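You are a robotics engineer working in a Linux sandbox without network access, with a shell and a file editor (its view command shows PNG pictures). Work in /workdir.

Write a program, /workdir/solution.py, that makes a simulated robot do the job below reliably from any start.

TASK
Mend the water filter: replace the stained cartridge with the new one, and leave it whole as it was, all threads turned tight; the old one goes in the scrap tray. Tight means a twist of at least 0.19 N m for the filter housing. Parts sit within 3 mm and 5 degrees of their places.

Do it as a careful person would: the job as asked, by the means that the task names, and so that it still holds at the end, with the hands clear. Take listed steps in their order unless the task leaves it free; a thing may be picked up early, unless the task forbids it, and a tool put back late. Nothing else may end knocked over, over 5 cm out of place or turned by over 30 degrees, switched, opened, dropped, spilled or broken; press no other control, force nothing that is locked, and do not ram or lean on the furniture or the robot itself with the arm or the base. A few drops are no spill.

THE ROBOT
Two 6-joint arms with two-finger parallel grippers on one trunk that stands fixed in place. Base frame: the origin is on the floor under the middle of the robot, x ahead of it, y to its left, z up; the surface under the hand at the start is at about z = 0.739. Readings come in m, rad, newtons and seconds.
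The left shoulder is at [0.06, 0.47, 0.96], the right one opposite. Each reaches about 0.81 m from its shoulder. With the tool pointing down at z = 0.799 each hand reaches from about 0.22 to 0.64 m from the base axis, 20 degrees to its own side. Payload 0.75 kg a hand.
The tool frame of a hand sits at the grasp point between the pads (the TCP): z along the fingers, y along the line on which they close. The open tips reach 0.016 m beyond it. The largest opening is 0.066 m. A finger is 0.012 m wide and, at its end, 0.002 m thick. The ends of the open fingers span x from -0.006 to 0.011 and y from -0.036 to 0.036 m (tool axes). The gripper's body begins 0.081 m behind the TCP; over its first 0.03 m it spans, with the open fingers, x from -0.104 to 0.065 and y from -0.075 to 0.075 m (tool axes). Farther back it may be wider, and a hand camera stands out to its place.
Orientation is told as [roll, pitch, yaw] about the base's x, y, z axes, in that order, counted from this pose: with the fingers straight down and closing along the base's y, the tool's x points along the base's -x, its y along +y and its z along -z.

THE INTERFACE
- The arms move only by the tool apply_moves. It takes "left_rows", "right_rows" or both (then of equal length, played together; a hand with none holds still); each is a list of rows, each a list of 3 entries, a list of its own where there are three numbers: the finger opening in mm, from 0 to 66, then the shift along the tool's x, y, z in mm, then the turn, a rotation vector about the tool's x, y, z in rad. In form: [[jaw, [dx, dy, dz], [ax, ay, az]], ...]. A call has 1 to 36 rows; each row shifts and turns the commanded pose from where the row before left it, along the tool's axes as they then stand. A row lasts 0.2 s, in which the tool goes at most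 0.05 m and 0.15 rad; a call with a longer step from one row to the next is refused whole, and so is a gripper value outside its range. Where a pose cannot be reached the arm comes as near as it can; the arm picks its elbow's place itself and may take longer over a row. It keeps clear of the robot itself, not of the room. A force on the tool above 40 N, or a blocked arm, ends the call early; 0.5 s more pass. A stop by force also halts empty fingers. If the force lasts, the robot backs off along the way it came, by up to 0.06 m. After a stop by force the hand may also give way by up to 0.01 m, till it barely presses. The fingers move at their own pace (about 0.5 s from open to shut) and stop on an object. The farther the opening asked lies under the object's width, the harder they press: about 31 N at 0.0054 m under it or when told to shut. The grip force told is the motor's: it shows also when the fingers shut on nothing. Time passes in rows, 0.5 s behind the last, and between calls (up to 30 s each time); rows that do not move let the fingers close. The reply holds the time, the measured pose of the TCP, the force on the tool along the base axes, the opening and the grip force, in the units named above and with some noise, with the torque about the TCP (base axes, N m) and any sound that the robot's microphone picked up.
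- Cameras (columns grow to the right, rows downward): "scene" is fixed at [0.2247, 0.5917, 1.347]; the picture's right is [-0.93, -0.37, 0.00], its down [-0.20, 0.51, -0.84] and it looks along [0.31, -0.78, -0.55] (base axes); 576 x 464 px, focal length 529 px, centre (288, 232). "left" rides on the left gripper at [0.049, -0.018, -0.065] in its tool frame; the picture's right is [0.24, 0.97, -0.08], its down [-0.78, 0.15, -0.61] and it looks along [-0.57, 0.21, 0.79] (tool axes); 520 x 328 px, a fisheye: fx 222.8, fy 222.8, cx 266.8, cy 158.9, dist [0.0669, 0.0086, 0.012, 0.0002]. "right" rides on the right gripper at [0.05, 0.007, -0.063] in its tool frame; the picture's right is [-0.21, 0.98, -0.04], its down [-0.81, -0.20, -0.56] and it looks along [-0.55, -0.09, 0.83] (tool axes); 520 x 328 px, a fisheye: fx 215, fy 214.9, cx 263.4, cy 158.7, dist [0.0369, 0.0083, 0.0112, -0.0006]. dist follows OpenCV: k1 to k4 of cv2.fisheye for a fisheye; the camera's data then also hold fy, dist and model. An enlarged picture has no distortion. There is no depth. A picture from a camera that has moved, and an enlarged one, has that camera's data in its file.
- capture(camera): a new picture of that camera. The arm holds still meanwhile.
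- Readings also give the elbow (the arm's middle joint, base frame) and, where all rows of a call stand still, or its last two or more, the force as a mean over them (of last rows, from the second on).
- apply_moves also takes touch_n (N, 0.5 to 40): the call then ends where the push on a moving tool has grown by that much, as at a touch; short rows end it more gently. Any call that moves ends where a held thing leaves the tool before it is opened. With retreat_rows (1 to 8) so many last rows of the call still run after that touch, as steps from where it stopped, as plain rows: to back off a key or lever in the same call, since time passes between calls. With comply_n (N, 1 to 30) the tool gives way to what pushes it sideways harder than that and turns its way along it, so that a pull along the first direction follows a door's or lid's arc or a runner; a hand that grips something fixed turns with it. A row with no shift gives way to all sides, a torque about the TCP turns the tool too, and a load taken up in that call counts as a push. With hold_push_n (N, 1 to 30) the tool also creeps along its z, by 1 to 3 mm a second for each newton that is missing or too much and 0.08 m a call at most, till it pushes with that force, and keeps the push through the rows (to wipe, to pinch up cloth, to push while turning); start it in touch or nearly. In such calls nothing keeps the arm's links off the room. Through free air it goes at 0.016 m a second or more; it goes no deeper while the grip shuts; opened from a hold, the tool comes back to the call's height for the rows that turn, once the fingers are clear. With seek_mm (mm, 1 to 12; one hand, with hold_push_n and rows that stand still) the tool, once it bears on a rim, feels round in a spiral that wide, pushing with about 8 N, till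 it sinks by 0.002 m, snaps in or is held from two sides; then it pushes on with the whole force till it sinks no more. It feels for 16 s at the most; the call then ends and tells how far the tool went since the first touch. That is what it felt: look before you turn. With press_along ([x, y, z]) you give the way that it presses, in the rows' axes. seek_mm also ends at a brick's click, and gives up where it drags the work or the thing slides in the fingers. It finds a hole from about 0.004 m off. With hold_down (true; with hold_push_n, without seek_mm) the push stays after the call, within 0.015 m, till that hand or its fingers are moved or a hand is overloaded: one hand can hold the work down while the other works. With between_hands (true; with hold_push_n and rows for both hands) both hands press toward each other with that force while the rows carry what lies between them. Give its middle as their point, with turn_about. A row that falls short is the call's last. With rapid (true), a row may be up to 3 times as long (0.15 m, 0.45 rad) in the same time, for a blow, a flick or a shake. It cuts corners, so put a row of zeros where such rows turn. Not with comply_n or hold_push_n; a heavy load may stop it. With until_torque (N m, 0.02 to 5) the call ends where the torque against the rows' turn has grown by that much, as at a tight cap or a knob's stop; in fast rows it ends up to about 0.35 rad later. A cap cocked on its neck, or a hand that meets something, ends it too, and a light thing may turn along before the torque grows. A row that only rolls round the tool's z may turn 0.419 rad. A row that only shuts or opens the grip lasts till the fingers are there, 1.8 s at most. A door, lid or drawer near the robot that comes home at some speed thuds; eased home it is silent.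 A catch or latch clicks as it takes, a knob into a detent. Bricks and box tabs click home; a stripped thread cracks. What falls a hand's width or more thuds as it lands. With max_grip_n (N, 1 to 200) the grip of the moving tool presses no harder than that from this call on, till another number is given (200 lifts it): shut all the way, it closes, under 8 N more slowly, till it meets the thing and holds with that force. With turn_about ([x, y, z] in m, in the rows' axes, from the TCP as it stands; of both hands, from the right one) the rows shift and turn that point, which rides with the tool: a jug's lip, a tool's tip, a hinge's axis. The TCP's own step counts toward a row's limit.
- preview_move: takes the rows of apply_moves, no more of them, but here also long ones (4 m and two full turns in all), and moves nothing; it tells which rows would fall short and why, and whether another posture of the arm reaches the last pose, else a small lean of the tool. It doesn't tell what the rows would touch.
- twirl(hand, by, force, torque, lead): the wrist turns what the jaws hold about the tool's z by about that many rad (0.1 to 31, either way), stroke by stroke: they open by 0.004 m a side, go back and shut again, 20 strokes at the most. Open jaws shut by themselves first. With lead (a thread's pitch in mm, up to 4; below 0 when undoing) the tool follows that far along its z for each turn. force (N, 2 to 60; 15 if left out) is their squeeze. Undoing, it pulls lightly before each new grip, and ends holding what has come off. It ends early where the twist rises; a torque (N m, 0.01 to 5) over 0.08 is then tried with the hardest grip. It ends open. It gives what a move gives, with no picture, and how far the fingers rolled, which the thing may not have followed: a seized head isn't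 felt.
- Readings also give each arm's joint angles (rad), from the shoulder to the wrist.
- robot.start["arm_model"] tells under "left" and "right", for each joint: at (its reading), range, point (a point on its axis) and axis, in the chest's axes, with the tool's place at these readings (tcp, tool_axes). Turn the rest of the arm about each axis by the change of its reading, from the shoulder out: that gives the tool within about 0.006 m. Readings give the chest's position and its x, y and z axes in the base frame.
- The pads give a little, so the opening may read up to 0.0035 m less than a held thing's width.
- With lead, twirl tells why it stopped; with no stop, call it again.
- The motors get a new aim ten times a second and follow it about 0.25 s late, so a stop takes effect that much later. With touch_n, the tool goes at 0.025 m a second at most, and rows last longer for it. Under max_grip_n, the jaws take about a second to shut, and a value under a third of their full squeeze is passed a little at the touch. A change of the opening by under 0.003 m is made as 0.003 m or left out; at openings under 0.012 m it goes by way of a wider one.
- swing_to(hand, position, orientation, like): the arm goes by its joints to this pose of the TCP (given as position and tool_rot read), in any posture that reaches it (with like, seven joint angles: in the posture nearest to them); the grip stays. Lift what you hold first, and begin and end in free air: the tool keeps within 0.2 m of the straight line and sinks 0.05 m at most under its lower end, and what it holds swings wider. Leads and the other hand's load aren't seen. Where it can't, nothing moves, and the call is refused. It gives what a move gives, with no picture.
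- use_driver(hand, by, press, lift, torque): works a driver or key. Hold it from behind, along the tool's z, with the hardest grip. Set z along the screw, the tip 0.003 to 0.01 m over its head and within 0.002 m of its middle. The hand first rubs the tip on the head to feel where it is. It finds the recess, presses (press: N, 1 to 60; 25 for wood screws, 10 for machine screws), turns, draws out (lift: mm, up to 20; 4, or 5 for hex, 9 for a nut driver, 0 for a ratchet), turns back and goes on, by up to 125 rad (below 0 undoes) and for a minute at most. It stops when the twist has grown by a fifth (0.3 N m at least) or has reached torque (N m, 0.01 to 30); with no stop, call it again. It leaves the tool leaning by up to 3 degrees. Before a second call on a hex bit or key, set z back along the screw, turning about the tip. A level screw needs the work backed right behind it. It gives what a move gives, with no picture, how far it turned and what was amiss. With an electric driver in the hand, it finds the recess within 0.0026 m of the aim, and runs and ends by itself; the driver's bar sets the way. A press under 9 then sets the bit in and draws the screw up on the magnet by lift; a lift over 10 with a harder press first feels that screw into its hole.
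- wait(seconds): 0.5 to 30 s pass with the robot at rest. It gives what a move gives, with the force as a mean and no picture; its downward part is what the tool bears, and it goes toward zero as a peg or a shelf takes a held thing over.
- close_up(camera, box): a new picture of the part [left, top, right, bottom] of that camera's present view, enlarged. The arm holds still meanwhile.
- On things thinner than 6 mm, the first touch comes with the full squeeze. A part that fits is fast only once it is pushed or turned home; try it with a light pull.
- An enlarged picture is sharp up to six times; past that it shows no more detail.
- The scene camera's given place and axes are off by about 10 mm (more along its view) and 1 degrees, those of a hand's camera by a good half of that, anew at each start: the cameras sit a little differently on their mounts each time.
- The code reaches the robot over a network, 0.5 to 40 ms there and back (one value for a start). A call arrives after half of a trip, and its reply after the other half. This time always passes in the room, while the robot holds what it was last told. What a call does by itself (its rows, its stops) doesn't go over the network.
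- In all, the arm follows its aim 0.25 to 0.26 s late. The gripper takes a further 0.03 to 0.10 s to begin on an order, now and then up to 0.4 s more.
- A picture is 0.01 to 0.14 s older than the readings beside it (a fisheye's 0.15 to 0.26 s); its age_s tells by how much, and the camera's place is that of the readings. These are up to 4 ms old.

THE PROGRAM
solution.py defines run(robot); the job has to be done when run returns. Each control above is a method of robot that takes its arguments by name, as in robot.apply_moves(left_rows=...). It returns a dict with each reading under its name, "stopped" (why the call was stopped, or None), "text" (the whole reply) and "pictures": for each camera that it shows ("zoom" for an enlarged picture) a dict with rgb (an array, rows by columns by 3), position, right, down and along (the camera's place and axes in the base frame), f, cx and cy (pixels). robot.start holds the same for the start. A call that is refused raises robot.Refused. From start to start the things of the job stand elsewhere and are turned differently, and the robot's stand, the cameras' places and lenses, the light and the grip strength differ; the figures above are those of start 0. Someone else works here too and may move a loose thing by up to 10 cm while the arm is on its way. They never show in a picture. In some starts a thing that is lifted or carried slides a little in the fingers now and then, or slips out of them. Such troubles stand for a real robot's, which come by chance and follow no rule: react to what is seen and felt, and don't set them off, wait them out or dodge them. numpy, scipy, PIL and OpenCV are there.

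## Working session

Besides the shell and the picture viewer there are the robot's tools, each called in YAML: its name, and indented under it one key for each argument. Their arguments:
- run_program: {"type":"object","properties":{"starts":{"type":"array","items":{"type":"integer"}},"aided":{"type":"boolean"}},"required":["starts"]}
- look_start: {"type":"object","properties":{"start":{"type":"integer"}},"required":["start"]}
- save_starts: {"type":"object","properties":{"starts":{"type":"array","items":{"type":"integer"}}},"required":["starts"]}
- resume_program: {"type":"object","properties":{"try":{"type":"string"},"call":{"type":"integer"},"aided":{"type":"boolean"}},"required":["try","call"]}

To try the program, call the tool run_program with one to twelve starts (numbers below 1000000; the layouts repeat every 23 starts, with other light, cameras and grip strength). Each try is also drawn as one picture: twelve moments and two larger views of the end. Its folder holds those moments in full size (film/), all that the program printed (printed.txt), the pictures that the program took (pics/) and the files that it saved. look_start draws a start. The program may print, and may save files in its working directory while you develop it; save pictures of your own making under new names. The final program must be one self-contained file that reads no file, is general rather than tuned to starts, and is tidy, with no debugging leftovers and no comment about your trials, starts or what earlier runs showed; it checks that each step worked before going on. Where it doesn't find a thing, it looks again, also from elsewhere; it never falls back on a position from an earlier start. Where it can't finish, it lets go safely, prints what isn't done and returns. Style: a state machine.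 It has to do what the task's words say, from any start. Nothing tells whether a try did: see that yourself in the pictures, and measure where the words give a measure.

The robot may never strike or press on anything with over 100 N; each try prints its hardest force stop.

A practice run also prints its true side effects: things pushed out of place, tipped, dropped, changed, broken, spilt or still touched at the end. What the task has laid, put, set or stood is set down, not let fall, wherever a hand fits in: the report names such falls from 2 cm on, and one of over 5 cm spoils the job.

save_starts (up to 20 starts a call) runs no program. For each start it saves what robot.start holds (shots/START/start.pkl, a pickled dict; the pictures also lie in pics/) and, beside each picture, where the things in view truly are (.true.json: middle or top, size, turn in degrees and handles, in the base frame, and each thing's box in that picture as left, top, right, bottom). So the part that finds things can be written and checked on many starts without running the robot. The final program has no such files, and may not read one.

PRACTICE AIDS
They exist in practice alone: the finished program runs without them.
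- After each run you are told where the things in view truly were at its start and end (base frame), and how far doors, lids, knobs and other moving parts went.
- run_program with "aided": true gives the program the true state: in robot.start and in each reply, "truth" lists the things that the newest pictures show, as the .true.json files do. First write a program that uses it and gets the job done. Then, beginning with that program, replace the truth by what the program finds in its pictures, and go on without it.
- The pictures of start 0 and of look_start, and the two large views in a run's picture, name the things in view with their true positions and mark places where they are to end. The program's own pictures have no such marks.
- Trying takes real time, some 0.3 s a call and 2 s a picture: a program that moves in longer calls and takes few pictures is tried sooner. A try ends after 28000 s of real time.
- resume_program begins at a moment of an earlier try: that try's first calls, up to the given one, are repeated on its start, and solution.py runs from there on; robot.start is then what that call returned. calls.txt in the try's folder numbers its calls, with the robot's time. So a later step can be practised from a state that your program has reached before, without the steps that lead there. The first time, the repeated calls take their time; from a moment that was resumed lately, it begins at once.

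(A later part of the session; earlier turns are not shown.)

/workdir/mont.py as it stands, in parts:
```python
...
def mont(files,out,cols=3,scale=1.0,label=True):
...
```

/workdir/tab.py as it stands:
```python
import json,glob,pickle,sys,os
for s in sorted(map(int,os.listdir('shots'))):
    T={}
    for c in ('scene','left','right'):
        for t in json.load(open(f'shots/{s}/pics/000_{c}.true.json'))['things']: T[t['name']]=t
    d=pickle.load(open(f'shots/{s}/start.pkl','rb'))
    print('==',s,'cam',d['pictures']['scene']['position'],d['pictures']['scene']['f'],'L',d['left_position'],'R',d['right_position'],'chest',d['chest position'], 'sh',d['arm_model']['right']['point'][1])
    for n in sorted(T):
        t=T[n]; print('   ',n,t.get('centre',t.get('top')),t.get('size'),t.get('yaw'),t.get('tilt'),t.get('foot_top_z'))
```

View /tmp/a.png

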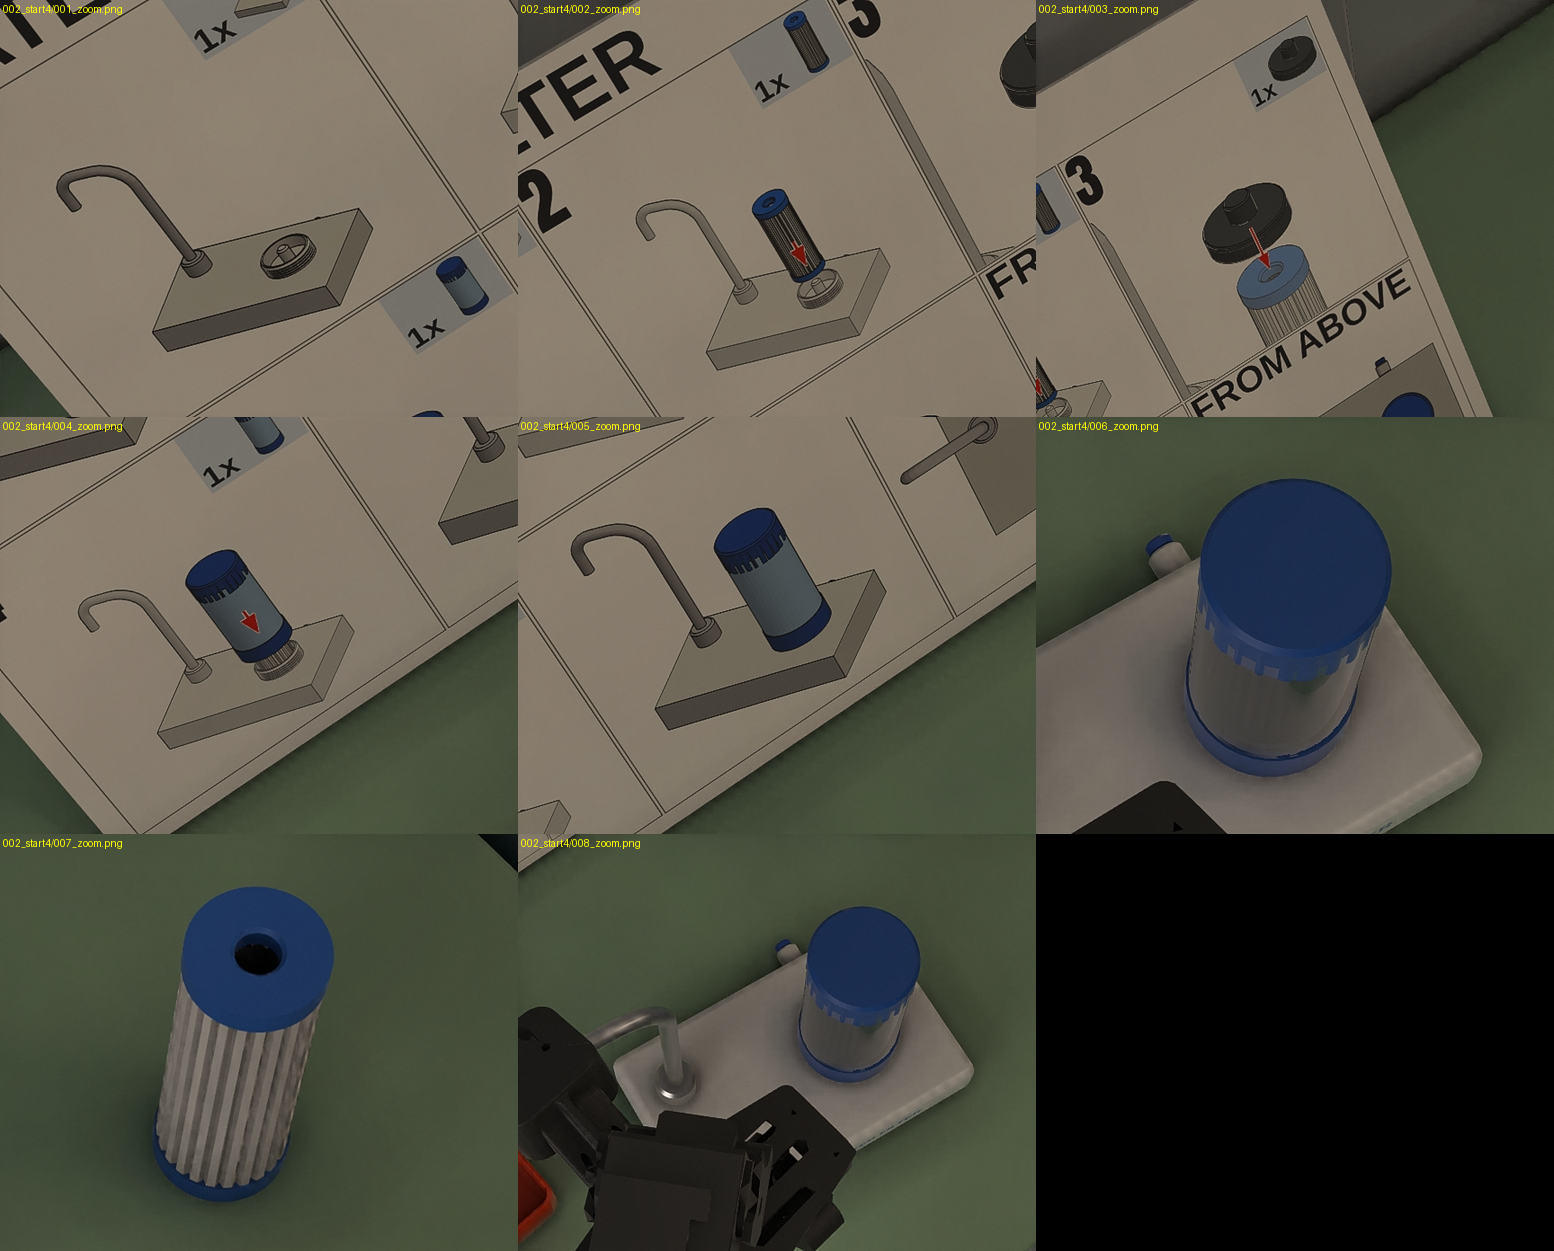

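```bash
cd /workdir; cat > solution.py <<'E'
import numpy as np, time, os
def run(robot):
    print(os.getcwd(), os.listdir('.'), os.path.exists('/workdir/tab.py'))
    def p(tag,r): print(tag,r['t'],r['right_position'],r['right_tool_rot'],r['right_force'],r['right_torque'],r['right_opening'],r['stopped'])
    p('start',robot.start)
    Z=[0,0,0]
    for i in range(3):
        r=robot.apply_moves(right_rows=[[66,Z,Z]]); p('zero',r)
    print(r['text']); print(r.keys(), r['pictures'].keys())
    for d in ([0,0,20],[0,0,-20],[20,0,0],[-20,0,0],[0,20,0],[0,-20,0]):
        r=robot.apply_moves(right_rows=[[66,d,Z]]*2); p(str(d),r)
        r=robot.apply_moves(right_rows=[[66,Z,Z]]); p('zero',r)
    for d in ([0,0,1],[0,0,-1],[1,0,0],[-1,0,0],[0,1,0],[0,-1,0]):
        for i in range(8):
            r=robot.apply_moves(right_rows=[[66,d,Z]]); p(str(d),r)
    r=robot.preview_move(right_rows=[[66,[-300,300,200],Z]]); print(r)
    r=robot.wait(seconds=1); print(r['text'])
    r=robot.capture(camera='right'); print(r['text'], r.keys())
E
```

```text
(no output)
```

run_program:
  starts: [4]
  aided: true

```text
start 4: the program ran to its end; ended at 47 s after 66 calls; force stops 0; side effects: none; picture: runs/003_start4/film.png
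truly, at the start (base frame, m): new cartridge middle [0.551, -0.317, 0.797], turned -87.0 degrees; filter housing middle [0.43, -0.136, 0.847], turned -104.0 degrees; stained cartridge middle [0.43, -0.136, 0.833], turned -104.0 degrees; scrap top [0.546, 0.155, 0.742], turned -92.0 degrees; water filter middle [0.455, -0.074, 0.843], turned -104.0 degrees; scrap tray middle [0.546, 0.155, 0.756], turned -92.0 degrees
truly, at the end (base frame, m): new cartridge middle [0.551, -0.317, 0.797], turned -87.0 degrees; filter housing middle [0.43, -0.136, 0.847], turned -104.0 degrees; stained cartridge middle [0.43, -0.136, 0.833], turned -104.0 degrees; scrap top [0.546, 0.155, 0.742], turned -92.0 degrees; water filter middle [0.455, -0.074, 0.843], turned -104.0 degrees; scrap tray middle [0.546, 0.155, 0.756], turned -92.0 degrees
0.002] [0.9, 1.1, 1.2] [0.0, 0.04, 0.01] 0.0659 None
[0, -1, 0] 43.4 [0.2813, -0.2088, 1.1348] [-0.014, 0.01, 0.002] [1.3, 2.0, 1.9] [-0.05, 0.05, 0.0] 0.0659 None
[0, -1, 0] 44.1 [0.2817, -0.2097, 1.1337] [-0.015, 0.012, 0.002] [1.2, 2.7, 2.4] [-0.02, 0.04, 0.0] 0.0659 None
[0, -1, 0] 44.8 [0.2816, -0.2103, 1.133] [-0.019, 0.014, 0.002] [2.5, 3.6, 3.0] [-0.03, 0.07, 0.01] 0.0659 None
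[0, -1, 0] 45.5 [0.282, -0.2111, 1.1329] [-0.019, 0.014, 0.002] [2.0, 2.8, 1.9] [-0.03, 0.09, -0.01] 0.0659 None
{'stopped': None, 'text': 'right hand would fall short: row 1 (row 1: the arm is stretched; short by 0.25 m and 0.0 rad; no clear posture reaches the last pose from here)', 'right hand would fall short': 'row 1 (row 1: the arm is stretched; short by 0.25 m and 0.0 rad; no clear posture reaches the last pose from here)', 'truth': [{'name': 'new cartridge', 'centre': [0.551, -0.317, 0.797], 'size': [0.044, 0.043, 0.119], 'yaw': -87.0, 'tilt': 0, 'foot_top_z': [0.738, 0.856]}, {'name': 'filter housing', 'centre': [0.43, -0.136, 0.847], 'size': [0.066, 0.066, 0.144], 'yaw': -104.0, 'tilt': 0, 'foot_top_z': [0.774, 0.919]}, {'name': 'stained cartridge', 'centre': [0.43, -0.136, 0.833], 'size': [0.044, 0.043, 0.119], 'yaw': -104.0, 'tilt': 0, 'foot_top_z': [0.774, 0.893]}, {'name': 'scrap', 'top': [0.546, 0.155, 0.742], 'size': [0.168, 0.109], 'yaw': -92.0}, {'name': 'water filter', 'centre': [0.455, -0.074, 0.843], 'size': [0.254, 0.148, 0.212], 'yaw': -104.0, 'tilt': 0, 'foot_top_z': [0.738, 0.949]}, {'name': 'scrap tray', 'centre': [0.546, 0.155, 0.756], 'size': [0.174, 0.115, 0.036], 'yaw': -92.0, 'tilt': 0, 'foot_top_z': [0.738, 0.774]}], 'pictures': {}}
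t: 47.0
left_position: [0.3471, 0.0669, 1.0268]
left_tool_rot: [0.016, 0.007, -0.003]
left_force: [2.5, -3.3, 1.2]
left_mean force: [2.28, -3.06, 1.84]
left_torque: [0.06, 0.09, 0.0]
left_opening: 0.0659
left_grip_force: 0.1
left_joint angles: [0.953, 0.518, 0.0, 0.935, -0.003, 1.705, 0.949]
left_elbow: [0.1759, 0.307, 1.191]
right_position: [0.282, -0.2111, 1.1329]
right_tool_rot: [-0.019, 0.014, 0.002]
right_force: [2.2, 2.8, 1.6]
right_mean force: [2.57, 2.93, 2.31]
right_torque: [-0.03, 0.05, -0.01]
right_opening: 0.0659
right_grip_force: 0.0
right_joint angles: [0.862, -0.017, 0.0, 1.346, 0.0, 1.836, 0.86]
right_elbow: [0.096, -0.4289, 1.2609]
chest position: [0.0001, -0.0, 0.9601]
chest axes: [[1.0, 0.0, 0.0], [0.0, 1.0, 0.0], [0.0, 0.0, 1.0]]
taken dict_keys(['stopped', 'text', 'taken', 'truth', 'pictures'])
```

```bash
cd /workdir; grep -v "^left\|^right\|^chest" runs/003_start4/printed.txt | head -72 | cut -c1-150 | sed 's/ 0.0659 None//'; head -5 runs/003_start4/calls.txt
```

```text
/workdir/runs/003_start4 ['.link', 'solution.py', 'printed.txt', 'pics'] True
start 0.0 [0.2819, -0.2139, 1.1358] [-0.011, 0.009, 0.002] [0.1, -0.2, 0.4] [0.0, -0.04, -0.02]
zero 0.7 [0.2819, -0.2139, 1.1358] [-0.011, 0.009, 0.002] [0.8, 0.9, 0.4] [-0.05, 0.05, -0.01]
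zero 1.4 [0.2819, -0.2139, 1.1358] [-0.011, 0.009, 0.002] [0.9, 1.4, 0.6] [-0.03, 0.04, 0.02]
zero 2.1 [0.2819, -0.2139, 1.1358] [-0.011, 0.009, 0.002] [1.0, 0.4, 2.2] [-0.08, 0.05, 0.01]
t: 2.1
dict_keys(['stopped', 'text', 't', 'left_position', 'left_tool_rot', 'left_force', 'left_mean force', 'left_torque', 'left_opening', 'left_grip_force'
[0, 0, 20] 3.0 [0.2817, -0.2141, 1.0945] [-0.019, 0.016, 0.002] [2.6, 3.3, 1.7] [-0.04, 0.06, -0.01]
zero 3.8 [0.2815, -0.2144, 1.094] [-0.019, 0.014, 0.002] [2.6, 2.5, 1.9] [-0.08, 0.12, 0.0]
[0, 0, -20] 4.7 [0.2793, -0.2171, 1.136] [-0.009, 0.005, 0.002] [-2.0, -1.1, -2.5] [0.11, -0.04, 0.05]
zero 5.3 [0.2796, -0.2168, 1.1362] [-0.009, 0.005, 0.002] [-1.5, -1.7, -2.9] [0.11, -0.06, 0.0]
[20, 0, 0] 6.3 [0.2425, -0.2131, 1.134] [-0.018, 0.01, 0.002] [2.4, 2.6, 1.8] [-0.09, 0.06, -0.02]
zero 7.0 [0.2424, -0.2132, 1.1336] [-0.018, 0.012, 0.002] [1.7, 2.1, 1.9] [-0.07, 0.08, -0.02]
[-20, 0, 0] 7.9 [0.2801, -0.2154, 1.1361] [-0.009, 0.007, 0.0] [-2.3, -2.3, -2.4] [0.08, -0.01, 0.0]
zero 8.6 [0.2804, -0.215, 1.1361] [-0.009, 0.007, 0.0] [-2.1, -3.1, -2.7] [0.06, -0.03, 0.01]
[0, 20, 0] 9.5 [0.2812, -0.1753, 1.1345] [-0.01, 0.007, 0.002] [-2.0, -3.3, -1.6] [0.09, -0.02, 0.01]
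zero 10.2 [0.2813, -0.1752, 1.1346] [-0.011, 0.005, 0.002] [-1.6, -2.2, -2.2] [0.07, -0.04, -0.02]
[0, -20, 0] 11.1 [0.2825, -0.2104, 1.1335] [-0.019, 0.014, 0.0] [2.5, 2.9, 1.7] [-0.02, 0.08, 0.03]
zero 11.8 [0.2824, -0.2106, 1.1332] [-0.019, 0.014, 0.0] [2.1, 3.4, 1.6] [-0.04, 0.07, 0.0]
[0, 0, 1] 12.5 [0.2825, -0.2113, 1.1319] [-0.019, 0.014, 0.002] [2.6, 2.1, 2.6] [-0.07, 0.1, -0.01]
[0, 0, 1] 13.2 [0.2828, -0.2109, 1.1314] [-0.017, 0.014, 0.002] [2.4, 3.7, 2.5] [-0.04, 0.09, 0.01]
[0, 0, 1] 13.9 [0.2827, -0.2112, 1.1301] [-0.019, 0.014, 0.002] [2.5, 3.7, 2.7] [-0.07, 0.08, -0.03]
[0, 0, 1] 14.6 [0.283, -0.2109, 1.1292] [-0.018, 0.014, 0.002] [2.0, 3.5, 2.3] [-0.06, 0.05, 0.03]
[0, 0, 1] 15.3 [0.2828, -0.2113, 1.128] [-0.019, 0.014, 0.002] [2.5, 2.6, 2.1] [-0.03, 0.06, 0.01]
[0, 0, 1] 16.0 [0.2824, -0.2116, 1.1269] [-0.019, 0.016, 0.002] [2.4, 2.9, 2.0] [-0.08, 0.07, 0.01]
[0, 0, 1] 16.7 [0.2822, -0.2118, 1.1261] [-0.019, 0.016, 0.002] [2.5, 2.6, 2.0] [-0.07, 0.05, 0.0]
[0, 0, 1] 17.4 [0.2825, -0.2113, 1.1253] [-0.019, 0.014, 0.002] [1.6, 3.7, 1.9] [-0.08, 0.05, -0.01]
[0, 0, -1] 18.1 [0.2825, -0.2113, 1.1253] [-0.019, 0.014, 0.002] [1.2, 1.5, -0.3] [0.02, -0.02, 0.02]
[0, 0, -1] 18.8 [0.2823, -0.2115, 1.1253] [-0.019, 0.016, 0.002] [0.1, 0.7, -1.3] [0.09, -0.04, 0.0]
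[0, 0, -1] 19.5 [0.282, -0.212, 1.1256] [-0.021, 0.016, 0.002] [1.1, -0.5, -1.1] [0.08, -0.06, 0.0]
[0, 0, -1] 20.2 [0.2819, -0.2121, 1.1256] [-0.023, 0.017, 0.002] [-0.1, 0.5, -0.9] [0.07, -0.07, -0.01]
[0, 0, -1] 20.9 [0.2818, -0.2125, 1.1262] [-0.023, 0.017, 0.002] [-0.2, -0.1, -2.2] [0.09, -0.08, 0.0]
[0, 0, -1] 21.6 [0.282, -0.2122, 1.1283] [-0.019, 0.016, 0.002] [-1.0, -0.1, -1.8] [0.07, -0.02, 0.04]
[0, 0, -1] 22.3 [0.2817, -0.2125, 1.1286] [-0.021, 0.016, 0.002] [-0.2, 0.1, -1.9] [0.06, -0.05, -0.01]
[0, 0, -1] 23.0 [0.2812, -0.2128, 1.13] [-0.021, 0.016, 0.002] [-0.2, -0.3, -2.1] [0.07, -0.06, -0.02]
[1, 0, 0] 23.7 [0.2815, -0.2127, 1.1309] [-0.019, 0.016, 0.002] [0.4, 1.2, -1.1] [0.07, -0.05, 0.03]
[1, 0, 0] 24.4 [0.2815, -0.2127, 1.1309] [-0.019, 0.016, 0.002] [0.5, 0.7, -1.0] [0.05, -0.03, 0.03]
[1, 0, 0] 25.1 [0.281, -0.2123, 1.1309] [-0.019, 0.016, 0.002] [2.1, 0.9, -0.1] [0.08, -0.01, 0.0]
[1, 0, 0] 25.8 [0.2806, -0.2118, 1.1308] [-0.019, 0.016, 0.002] [0.3, 1.9, -0.1] [0.08, -0.02, 0.02]
[1, 0, 0] 26.5 [0.2794, -0.2118, 1.1319] [-0.017, 0.014, 0.002] [2.0, 3.2, 0.7] [0.0, 0.01, 0.03]
[1, 0, 0] 27.2 [0.2789, -0.2117, 1.1324] [-0.015, 0.012, 0.002] [2.5, 2.5, 0.9] [0.08, -0.05, -0.01]
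[1, 0, 0] 27.9 [0.277, -0.212, 1.1324] [-0.017, 0.012, 0.002] [2.7, 2.8, 1.9] [0.01, 0.04, -0.01]
[1, 0, 0] 28.6 [0.2765, -0.2117, 1.1327] [-0.017, 0.012, 0.002] [2.7, 3.1, 1.8] [-0.01, 0.06, 0.03]
[-1, 0, 0] 29.4 [0.2765, -0.2117, 1.1327] [-0.017, 0.012, 0.002] [2.2, 1.8, 0.8] [0.01, -0.02, 0.0]
[-1, 0, 0] 30.1 [0.2765, -0.2117, 1.1327] [-0.017, 0.012, 0.002] [0.6, 0.1, -0.4] [0.0, 0.0, -0.02]
[-1, 0, 0] 30.8 [0.2767, -0.2126, 1.1327] [-0.017, 0.012, 0.002] [-0.5, -0.5, -2.4] [0.08, -0.06, 0.02]
[-1, 0, 0] 31.5 [0.2772, -0.213, 1.1327] [-0.017, 0.012, 0.002] [-0.3, -0.2, -1.4] [0.1, -0.05, 0.02]
[-1, 0, 0] 32.2 [0.2779, -0.2134, 1.1328] [-0.018, 0.014, 0.002] [-1.4, -0.9, -1.1] [0.01, 0.05, -0.01]
[-1, 0, 0] 32.9 [0.2781, -0.2132, 1.1336] [-0.016, 0.012, 0.002] [-1.2, -0.4, -3.0] [0.06, -0.04, 0.04]
[-1, 0, 0] 33.6 [0.2787, -0.2136, 1.1334] [-0.016, 0.012, 0.002] [-0.5, -1.0, -2.1] [0.05, -0.05, 0.0]
[-1, 0, 0] 34.3 [0.28, -0.214, 1.1354] [-0.011, 0.007, 0.002] [-1.4, -1.5, -2.4] [0.06, -0.01, 0.01]
[0, 1, 0] 35.0 [0.2801, -0.2138, 1.1359] [-0.011, 0.007, 0.002] [-1.7, -2.2, -2.2] [0.07, 0.0, 0.02]
[0, 1, 0] 35.7 [0.2801, -0.2138, 1.1359] [-0.011, 0.007, 0.002] [-1.3, -2.0, -1.6] [0.07, -0.01, 0.03]
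[0, 1, 0] 36.4 [0.2806, -0.2129, 1.1356] [-0.011, 0.007, 0.002] [-1.9, -2.1, -2.0] [0.07, 0.0, 0.01]
[0, 1, 0] 37.1 [0.2813, -0.212, 1.1352] [-0.011, 0.007, 0.002] [-1.9, -1.9, -2.1] [0.07, -0.06, 0.04]
[0, 1, 0] 37.8 [0.2809, -0.2105, 1.1353] [-0.011, 0.007, 0.002] [-1.4, -2.1, -3.2] [0.07, -0.02, 0.0]
[0, 1, 0] 38.5 [0.2815, -0.2095, 1.1358] [-0.009, 0.005, 0.002] [-1.7, -2.0, -2.2] [0.06, -0.02, 0.04]
[0, 1, 0] 39.2 [0.2812, -0.209, 1.1363] [-0.009, 0.007, 0.002] [-0.9, -1.2, -2.5] [0.09, -0.04, 0.0]
[0, 1, 0] 39.9 [0.2803, -0.2077, 1.1355] [-0.012, 0.009, 0.002] [-1.7, -1.4, -1.3] [0.01, 0.03, -0.01]
[0, -1, 0] 40.6 [0.2803, -0.2077, 1.1355] [-0.012, 0.009, 0.002] [-0.5, -1.7, -0.4] [-0.02, 0.0, 0.01]
[0, -1, 0] 41.3 [0.2803, -0.2077, 1.1355] [-0.012, 0.009, 0.002] [-0.3, -0.2, 0.6] [-0.04, 0.05, -0.03]
[0, -1, 0] 42.0 [0.2803, -0.2077, 1.1355] [-0.012, 0.009, 0.002] [0.2, 0.2, 0.1] [0.0, 0.05, 0.02]
[0, -1, 0] 42.7 [0.2808, -0.2082, 1.1354] [-0.012, 0.009, 0.002] [0.9, 1.1, 1.2] [0.0, 0.04, 0.01]
[0, -1, 0] 43.4 [0.2813, -0.2088, 1.1348] [-0.014, 0.01, 0.002] [1.3, 2.0, 1.9] [-0.05, 0.05, 0.0]
[0, -1, 0] 44.1 [0.2817, -0.2097, 1.1337] [-0.015, 0.012, 0.002] [1.2, 2.7, 2.4] [-0.02, 0.04, 0.0]
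[0, -1, 0] 44.8 [0.2816, -0.2103, 1.133] [-0.019, 0.014, 0.002] [2.5, 3.6, 3.0] [-0.03, 0.07, 0.01]
[0, -1, 0] 45.5 [0.282, -0.2111, 1.1329] [-0.019, 0.014, 0.002] [2.0, 2.8, 1.9] [-0.03, 0.09, -0.01]
{'stopped': None, 'text': 'right hand would fall short: row 1 (row 1: the arm is stretched; short by 0.25 m and 0.0 rad; no clear posture reaches the 
t: 47.0
taken dict_keys(['stopped', 'text', 'taken', 'truth', 'pictures'])
1 0.7 s apply_moves
2 1.4 s apply_moves
3 2.1 s apply_moves
4 3.0 s apply_moves
5 3.8 s apply_moves
```

```bash
cd /workdir; cat > geo.py <<'E'
import numpy as np, cv2, json, pickle
def project(p,X):
    X=np.atleast_2d(X)-np.array(p['position'])
    c=np.stack([X@np.array(p['right']),X@np.array(p['down']),X@np.array(p['along'])],1)
    if p.get('model')=='fisheye':
        r=np.hypot(c[:,0],c[:,1])+1e-12; th=np.arctan2(r,c[:,2]); k=p['dist']
        td=th*(1+k[0]*th**2+k[1]*th**4+k[2]*th**6+k[3]*th**8)
        return np.stack([p['cx']+p['f']*td*c[:,0]/r,p['cy']+p['fy']*td*c[:,1]/r],1)
    return np.stack([p['cx']+p['f']*c[:,0]/c[:,2],p['cy']+p.get('fy',p['f'])*c[:,1]/c[:,2]],1)
def circle(c,r,n=48):
    a=np.linspace(0,2*np.pi,n,endpoint=False)
    return np.array(c)+r*np.stack([np.cos(a),np.sin(a),0*a],1)
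def truth(s):
    T={}
    for c in ('scene','left','right'):
        for t in json.load(open(f'/workdir/shots/{s}/pics/000_{c}.true.json'))['things']: T[t['name']]=t
    return T
def bright(im,g=0.65):
    return (255*(im/255.)**g).astype(np.uint8)
def overlay(p,T,sc=1):
    im=bright(p['rgb']).copy()
    if sc!=1: im=cv2.resize(im,None,fx=sc,fy=sc,interpolation=cv2.INTER_CUBIC)
    for n,t in T.items():
        if 'cartridge' in n or 'housing' in n or 'cap' in n:
            for z in t['foot_top_z']:
                uv=project(p,circle([*t['centre'][:2],z],t['size'][0]/2))*sc
                cv2.polylines(im,[np.round(uv*16).astype(np.int32)],True,(255,255,0),1,cv2.LINE_AA,4)
        if n=='scrap tray':
            a=np.radians(t['yaw']);u=np.array([np.cos(a),np.sin(a),0])*t['size'][0]/2;v=np.array([-np.sin(a),np.cos(a),0])*t['size'][1]/2
            c=np.array([*t['centre'][:2],t['foot_top_z'][1]])
            uv=project(p,np.array([c+u+v,c+u-v,c-u-v,c-u+v]))*sc
            cv2.polylines(im,[np.round(uv*16).astype(np.int32)],True,(255,255,0),1,cv2.LINE_AA,4)
    return im
E
python3 -c "
from geo import *; from mont import mont
ims=[]
for s in range(6):
    d=pickle.load(open(f'shots/{s}/start.pkl','rb'));T=truth(s)
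    for c in ('right','left'): ims.append(overlay(d['pictures'][c],T))
mont(ims,'/tmp/a.png',4,0.85)
"
```

```text
(no output)
```

View /tmp/a.png

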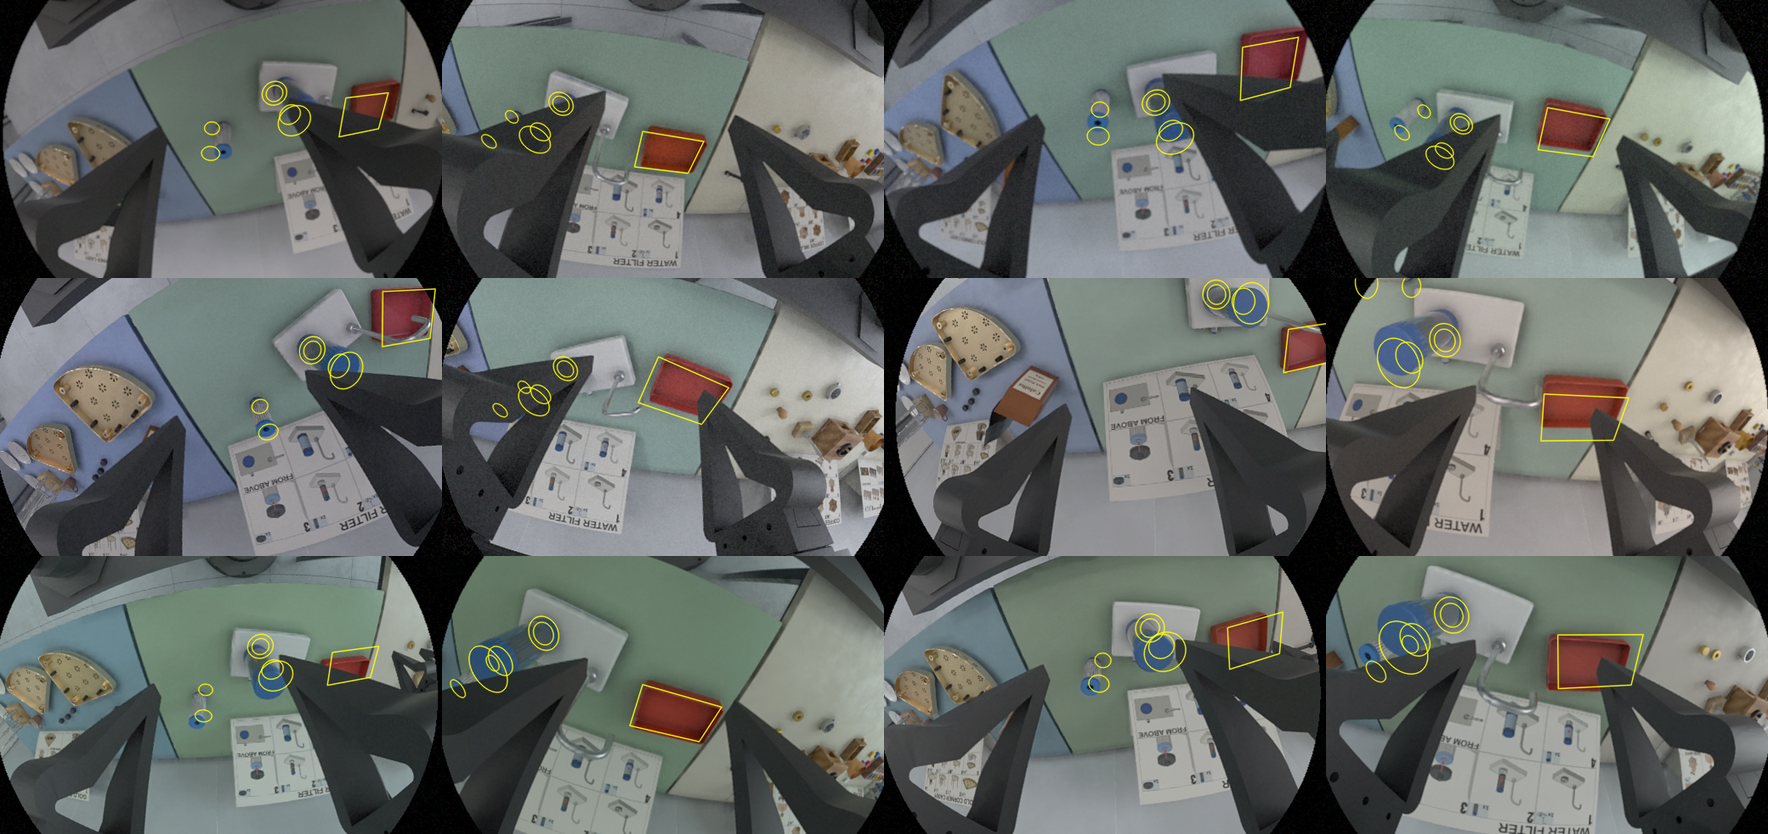

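```bash
cd /workdir; cat > dev.py <<'E'
import numpy as np, pickle
from scipy.spatial.transform import Rotation as Rot
R0=np.diag([-1.,1,-1])
def rpy(r,p,y): return Rot.from_euler('xyz',[r,p,y]).as_matrix()@R0
class Rec:
    """records every call and reply"""
    def __init__(s,robot): s.r=robot; s.log=[('start',{},robot.start)]; s.start=robot.start; s.Refused=robot.Refused; s.last=dict(robot.start)
    def __getattr__(s,n):
        def f(**k):
            o=getattr(s.r,n)(**k); s.log.append((n,k,o)); s.last.update(o); return o
        return f
    def save(s): pickle.dump(s.log,open('log.pkl','wb'))
class Arm:
    def __init__(s,rb,side): s.rb=rb; s.side=side; s.jaw=66
    @property
    def p(s): return np.array(s.rb.last[s.side+'_position'])
    @property
    def R(s): return rpy(*s.rb.last[s.side+'_tool_rot'])
    def rows(s,p,R,step=0.03,astep=0.12):
        w=Rot.from_matrix(s.R.T@R).as_rotvec(); d=np.array(p)-s.p
        n=max(1,int(np.ceil(max(np.linalg.norm(d)/step,np.linalg.norm(w)/astep))))
        return [[s.jaw,(1000*(s.R@Rot.from_rotvec(w*i/n).as_matrix()).T@d/n).tolist(),(w/n).tolist()] for i in range(n)]
    def play(s,rows,**k):
        for i in range(0,len(rows),36):
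            r=s.rb.apply_moves(**{s.side+'_rows':rows[i:i+36]},**k)
            if r['stopped']: print('stopped',r['stopped']); break
        return r
    def go(s,p,R=None,it=1,step=0.03,**k):
        R=s.R if R is None else R
        for i in range(it): r=s.play(s.rows(p,R,step),**k)
        return r
    def grip(s,j,**k):
        s.jaw=j; return s.play([[j,[0,0,0],[0,0,0]]],**k)
    def show(s,tag=''):
        l=s.rb.last; print(tag,l['t'],*[l[s.side+'_'+k] for k in('position','tool_rot','force','torque','opening','grip_force')],l['stopped'])
E
cat > solution.py <<'E'
import sys; sys.path.insert(0,'/workdir')
from dev import *
def run(robot):
    rb=Rec(robot); A=Arm(rb,'right'); L=Arm(rb,'left')
    T={t['name']:t for t in robot.start['truth']}
    L.go([0.3,0.3,1.03],rpy(0,0,0))
    h=T['filter housing']; top=np.array([*h['centre'][:2],h['foot_top_z'][1]])
    rng=np.random.default_rng(1)
    sh=np.array([0.06,-0.47,0.96])
    for j in (40,20,0,66):
        A.grip(j); rb.capture(camera='right')
    A.grip(66)
    n=0
    while n<30:
        p=rng.uniform([0.27,-0.35,0.95],[0.45,-0.08,1.08]); R=rpy(*rng.uniform([-.25,-.25,-.7],[.25,.25,1.2]))
        if np.linalg.norm(p-0.2*R[:,2]-sh)>0.59 or p[2]<top[2]+0.05: continue
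        n+=1; A.go(p,R); rb.capture(camera='right')
    for y in (0,0.7):
        A.go(top+[0,0,0.04],rpy(0,0,y),it=2); rb.capture(camera='right'); r=rb.close_up(camera='right',box=[130,0,390,164]); print(r['text'],{k:v for k,v in r['pictures']['zoom'].items() if k!='rgb'})
    rb.save()
E
```

```text
(no output)
```

run_program:
  starts: [4,0,7]
  aided: true

```text
start 4: the program ran to its end; ended at 68 s after 78 calls; force stops 0; side effects: none; picture: runs/004_start4/film.png
truly, at the start (base frame, m): new cartridge middle [0.551, -0.317, 0.797], turned -87.0 degrees; filter housing middle [0.43, -0.136, 0.847], turned -104.0 degrees; stained cartridge middle [0.43, -0.136, 0.833], turned -104.0 degrees; scrap top [0.546, 0.155, 0.742], turned -92.0 degrees; water filter middle [0.455, -0.074, 0.843], turned -104.0 degrees; scrap tray middle [0.546, 0.155, 0.756], turned -92.0 degrees
truly, at the end (base frame, m): new cartridge middle [0.551, -0.317, 0.797], turned -87.0 degrees; filter housing middle [0.43, -0.136, 0.847], turned -104.0 degrees; stained cartridge middle [0.43, -0.136, 0.833], turned -104.0 degrees; scrap top [0.546, 0.155, 0.742], turned -92.0 degrees; water filter middle [0.455, -0.074, 0.843], turned -104.0 degrees; scrap tray middle [0.546, 0.155, 0.756], turned -92.0 degrees; thrust collar middle [0.475, 0.477, 0.743], turned -125.0 degrees; leaflet middle [0.779, -0.044, 0.866], turned -97.0 degrees; top nut middle [0.539, 0.444, 0.747], turned -51.0 degrees
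1.47 times; it has an f, cx and cy of its own {'position': array([ 0.3833, -0.1227,  1.0203]), 'right': array([0.2519, 0.9677, 0.0043]), 'down': array([ 0.7625, -0.2013,  0.6149]), 'along': array([ 0.596 , -0.1516, -0.7886]), 'f': 312.1, 'cx': 242.0, 'cy': 426.3, 'age_s': 0.203}
1.47 times; it has an f, cx and cy of its own {'position': array([ 0.3853, -0.1551,  1.0201]), 'right': array([-4.310e-01,  9.024e-01, -8.000e-04]), 'down': array([0.7133, 0.3412, 0.6121]), 'along': array([ 0.5527,  0.2632, -0.7907]), 'f': 312.1, 'cx': 242.0, 'cy': 426.3, 'age_s': 0.195}

start 0: the program ran to its end; ended at 66 s after 78 calls; force stops 0; side effects: none; picture: runs/004_start0/film.png
truly, at the start (base frame, m): new cartridge middle [0.537, -0.31, 0.793], turned -6.0 degrees; filter housing middle [0.458, -0.142, 0.838], turned -104.0 degrees; stained cartridge middle [0.458, -0.142, 0.826], turned -104.0 degrees; scrap top [0.566, 0.132, 0.743], turned -92.0 degrees; water filter middle [0.481, -0.087, 0.835], turned -104.0 degrees; scrap tray middle [0.566, 0.132, 0.757], turned -92.0 degrees
truly, at the end (base frame, m): new cartridge middle [0.537, -0.31, 0.793], turned -6.0 degrees; filter housing middle [0.458, -0.142, 0.838], turned -104.0 degrees; stained cartridge middle [0.458, -0.142, 0.826], turned -104.0 degrees; scrap top [0.566, 0.132, 0.743], turned -92.0 degrees; water filter middle [0.481, -0.087, 0.835], turned -104.0 degrees; top nut middle [0.442, 0.422, 0.749], turned -125.0 degrees; scrap tray middle [0.566, 0.132, 0.757], turned -92.0 degrees; leaflet middle [0.777, 0.004, 0.865], turned -92.0 degrees; ring burr middle [0.433, 0.535, 0.75], turned -41.0 degrees
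1.47 times; it has an f, cx and cy of its own {'position': array([ 0.4093, -0.1347,  1.0072]), 'right': array([0.2133, 0.9763, 0.0358]), 'down': array([ 0.8045, -0.1963,  0.5605]), 'along': array([ 0.5543, -0.0907, -0.8274]), 'f': 315.5, 'cx': 268.6, 'cy': 415.4, 'age_s': 0.209}
1.47 times; it has an f, cx and cy of its own {'position': array([ 0.4161, -0.1677,  1.0046]), 'right': array([-0.4708,  0.8812,  0.0416]), 'down': array([0.7432, 0.3708, 0.557 ]), 'along': array([ 0.4754,  0.2932, -0.8295]), 'f': 315.5, 'cx': 268.6, 'cy': 415.4, 'age_s': 0.203}

start 7: the program ran to its end; ended at 67 s after 78 calls; force stops 0; side effects: none; picture: runs/004_start7/film.png
truly, at the start (base frame, m): new cartridge middle [0.457, -0.209, 0.792], turned 117.0 degrees; filter housing middle [0.414, -0.119, 0.836], turned -86.0 degrees; stained cartridge middle [0.414, -0.119, 0.824], turned -86.0 degrees; scrap top [0.497, 0.196, 0.744], turned -82.0 degrees; water filter middle [0.417, -0.06, 0.833], turned -86.0 degrees; scrap tray middle [0.497, 0.196, 0.758], turned -82.0 degrees; leaflet middle [0.717, 0.037, 0.882], turned -83.0 degrees
truly, at the end (base frame, m): new cartridge middle [0.457, -0.209, 0.792], turned 117.0 degrees; filter housing middle [0.414, -0.119, 0.836], turned -86.0 degrees; stained cartridge middle [0.414, -0.119, 0.824], turned -86.0 degrees; scrap top [0.497, 0.196, 0.744], turned -82.0 degrees; water filter middle [0.417, -0.06, 0.833], turned -86.0 degrees; top nut middle [0.438, 0.416, 0.749], turned -59.0 degrees; leaflet middle [0.717, 0.037, 0.882], turned -83.0 degrees; scrap tray middle [0.497, 0.196, 0.758], turned -82.0 degrees; thrust collar middle [0.413, 0.509, 0.745], turned -60.0 degrees; crank grip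 middle [0.489, 0.497, 0.758], turned -96.0 degrees
1.47 times; it has an f, cx and cy of its own {'position': array([ 0.3718, -0.1015,  1.0027]), 'right': array([ 0.2363,  0.9713, -0.0247]), 'down': array([ 0.7981, -0.1795,  0.5752]), 'along': array([ 0.5543, -0.1556, -0.8176]), 'f': 312.5, 'cx': 220.3, 'cy': 425.9, 'age_s': 0.24}
1.47 times; it has an f, cx and cy of its own {'position': array([ 0.37  , -0.1334,  0.9991]), 'right': array([-0.4528,  0.8913, -0.024 ]), 'down': array([0.7235, 0.383 , 0.5742]), 'along': array([ 0.521 ,  0.2426, -0.8183]), 'f': 312.5, 'cx': 220.3, 'cy': 425.9, 'age_s': 0.234}
```

```bash
cd /workdir; python3 -c "
from geo import *; from mont import mont
ims=[]
for s in (4,0):
    L=pickle.load(open(f'runs/004_start{s}/log.pkl','rb'))
    P=[p for n,k,o in L[1:] for p in o['pictures'].values()]
    print(len(P))
    ims+=[bright(P[i]['rgb']) for i in (3,-4,-3)]
mont(ims,'/tmp/a.png',3,1)
"
```

```text
38
38
```

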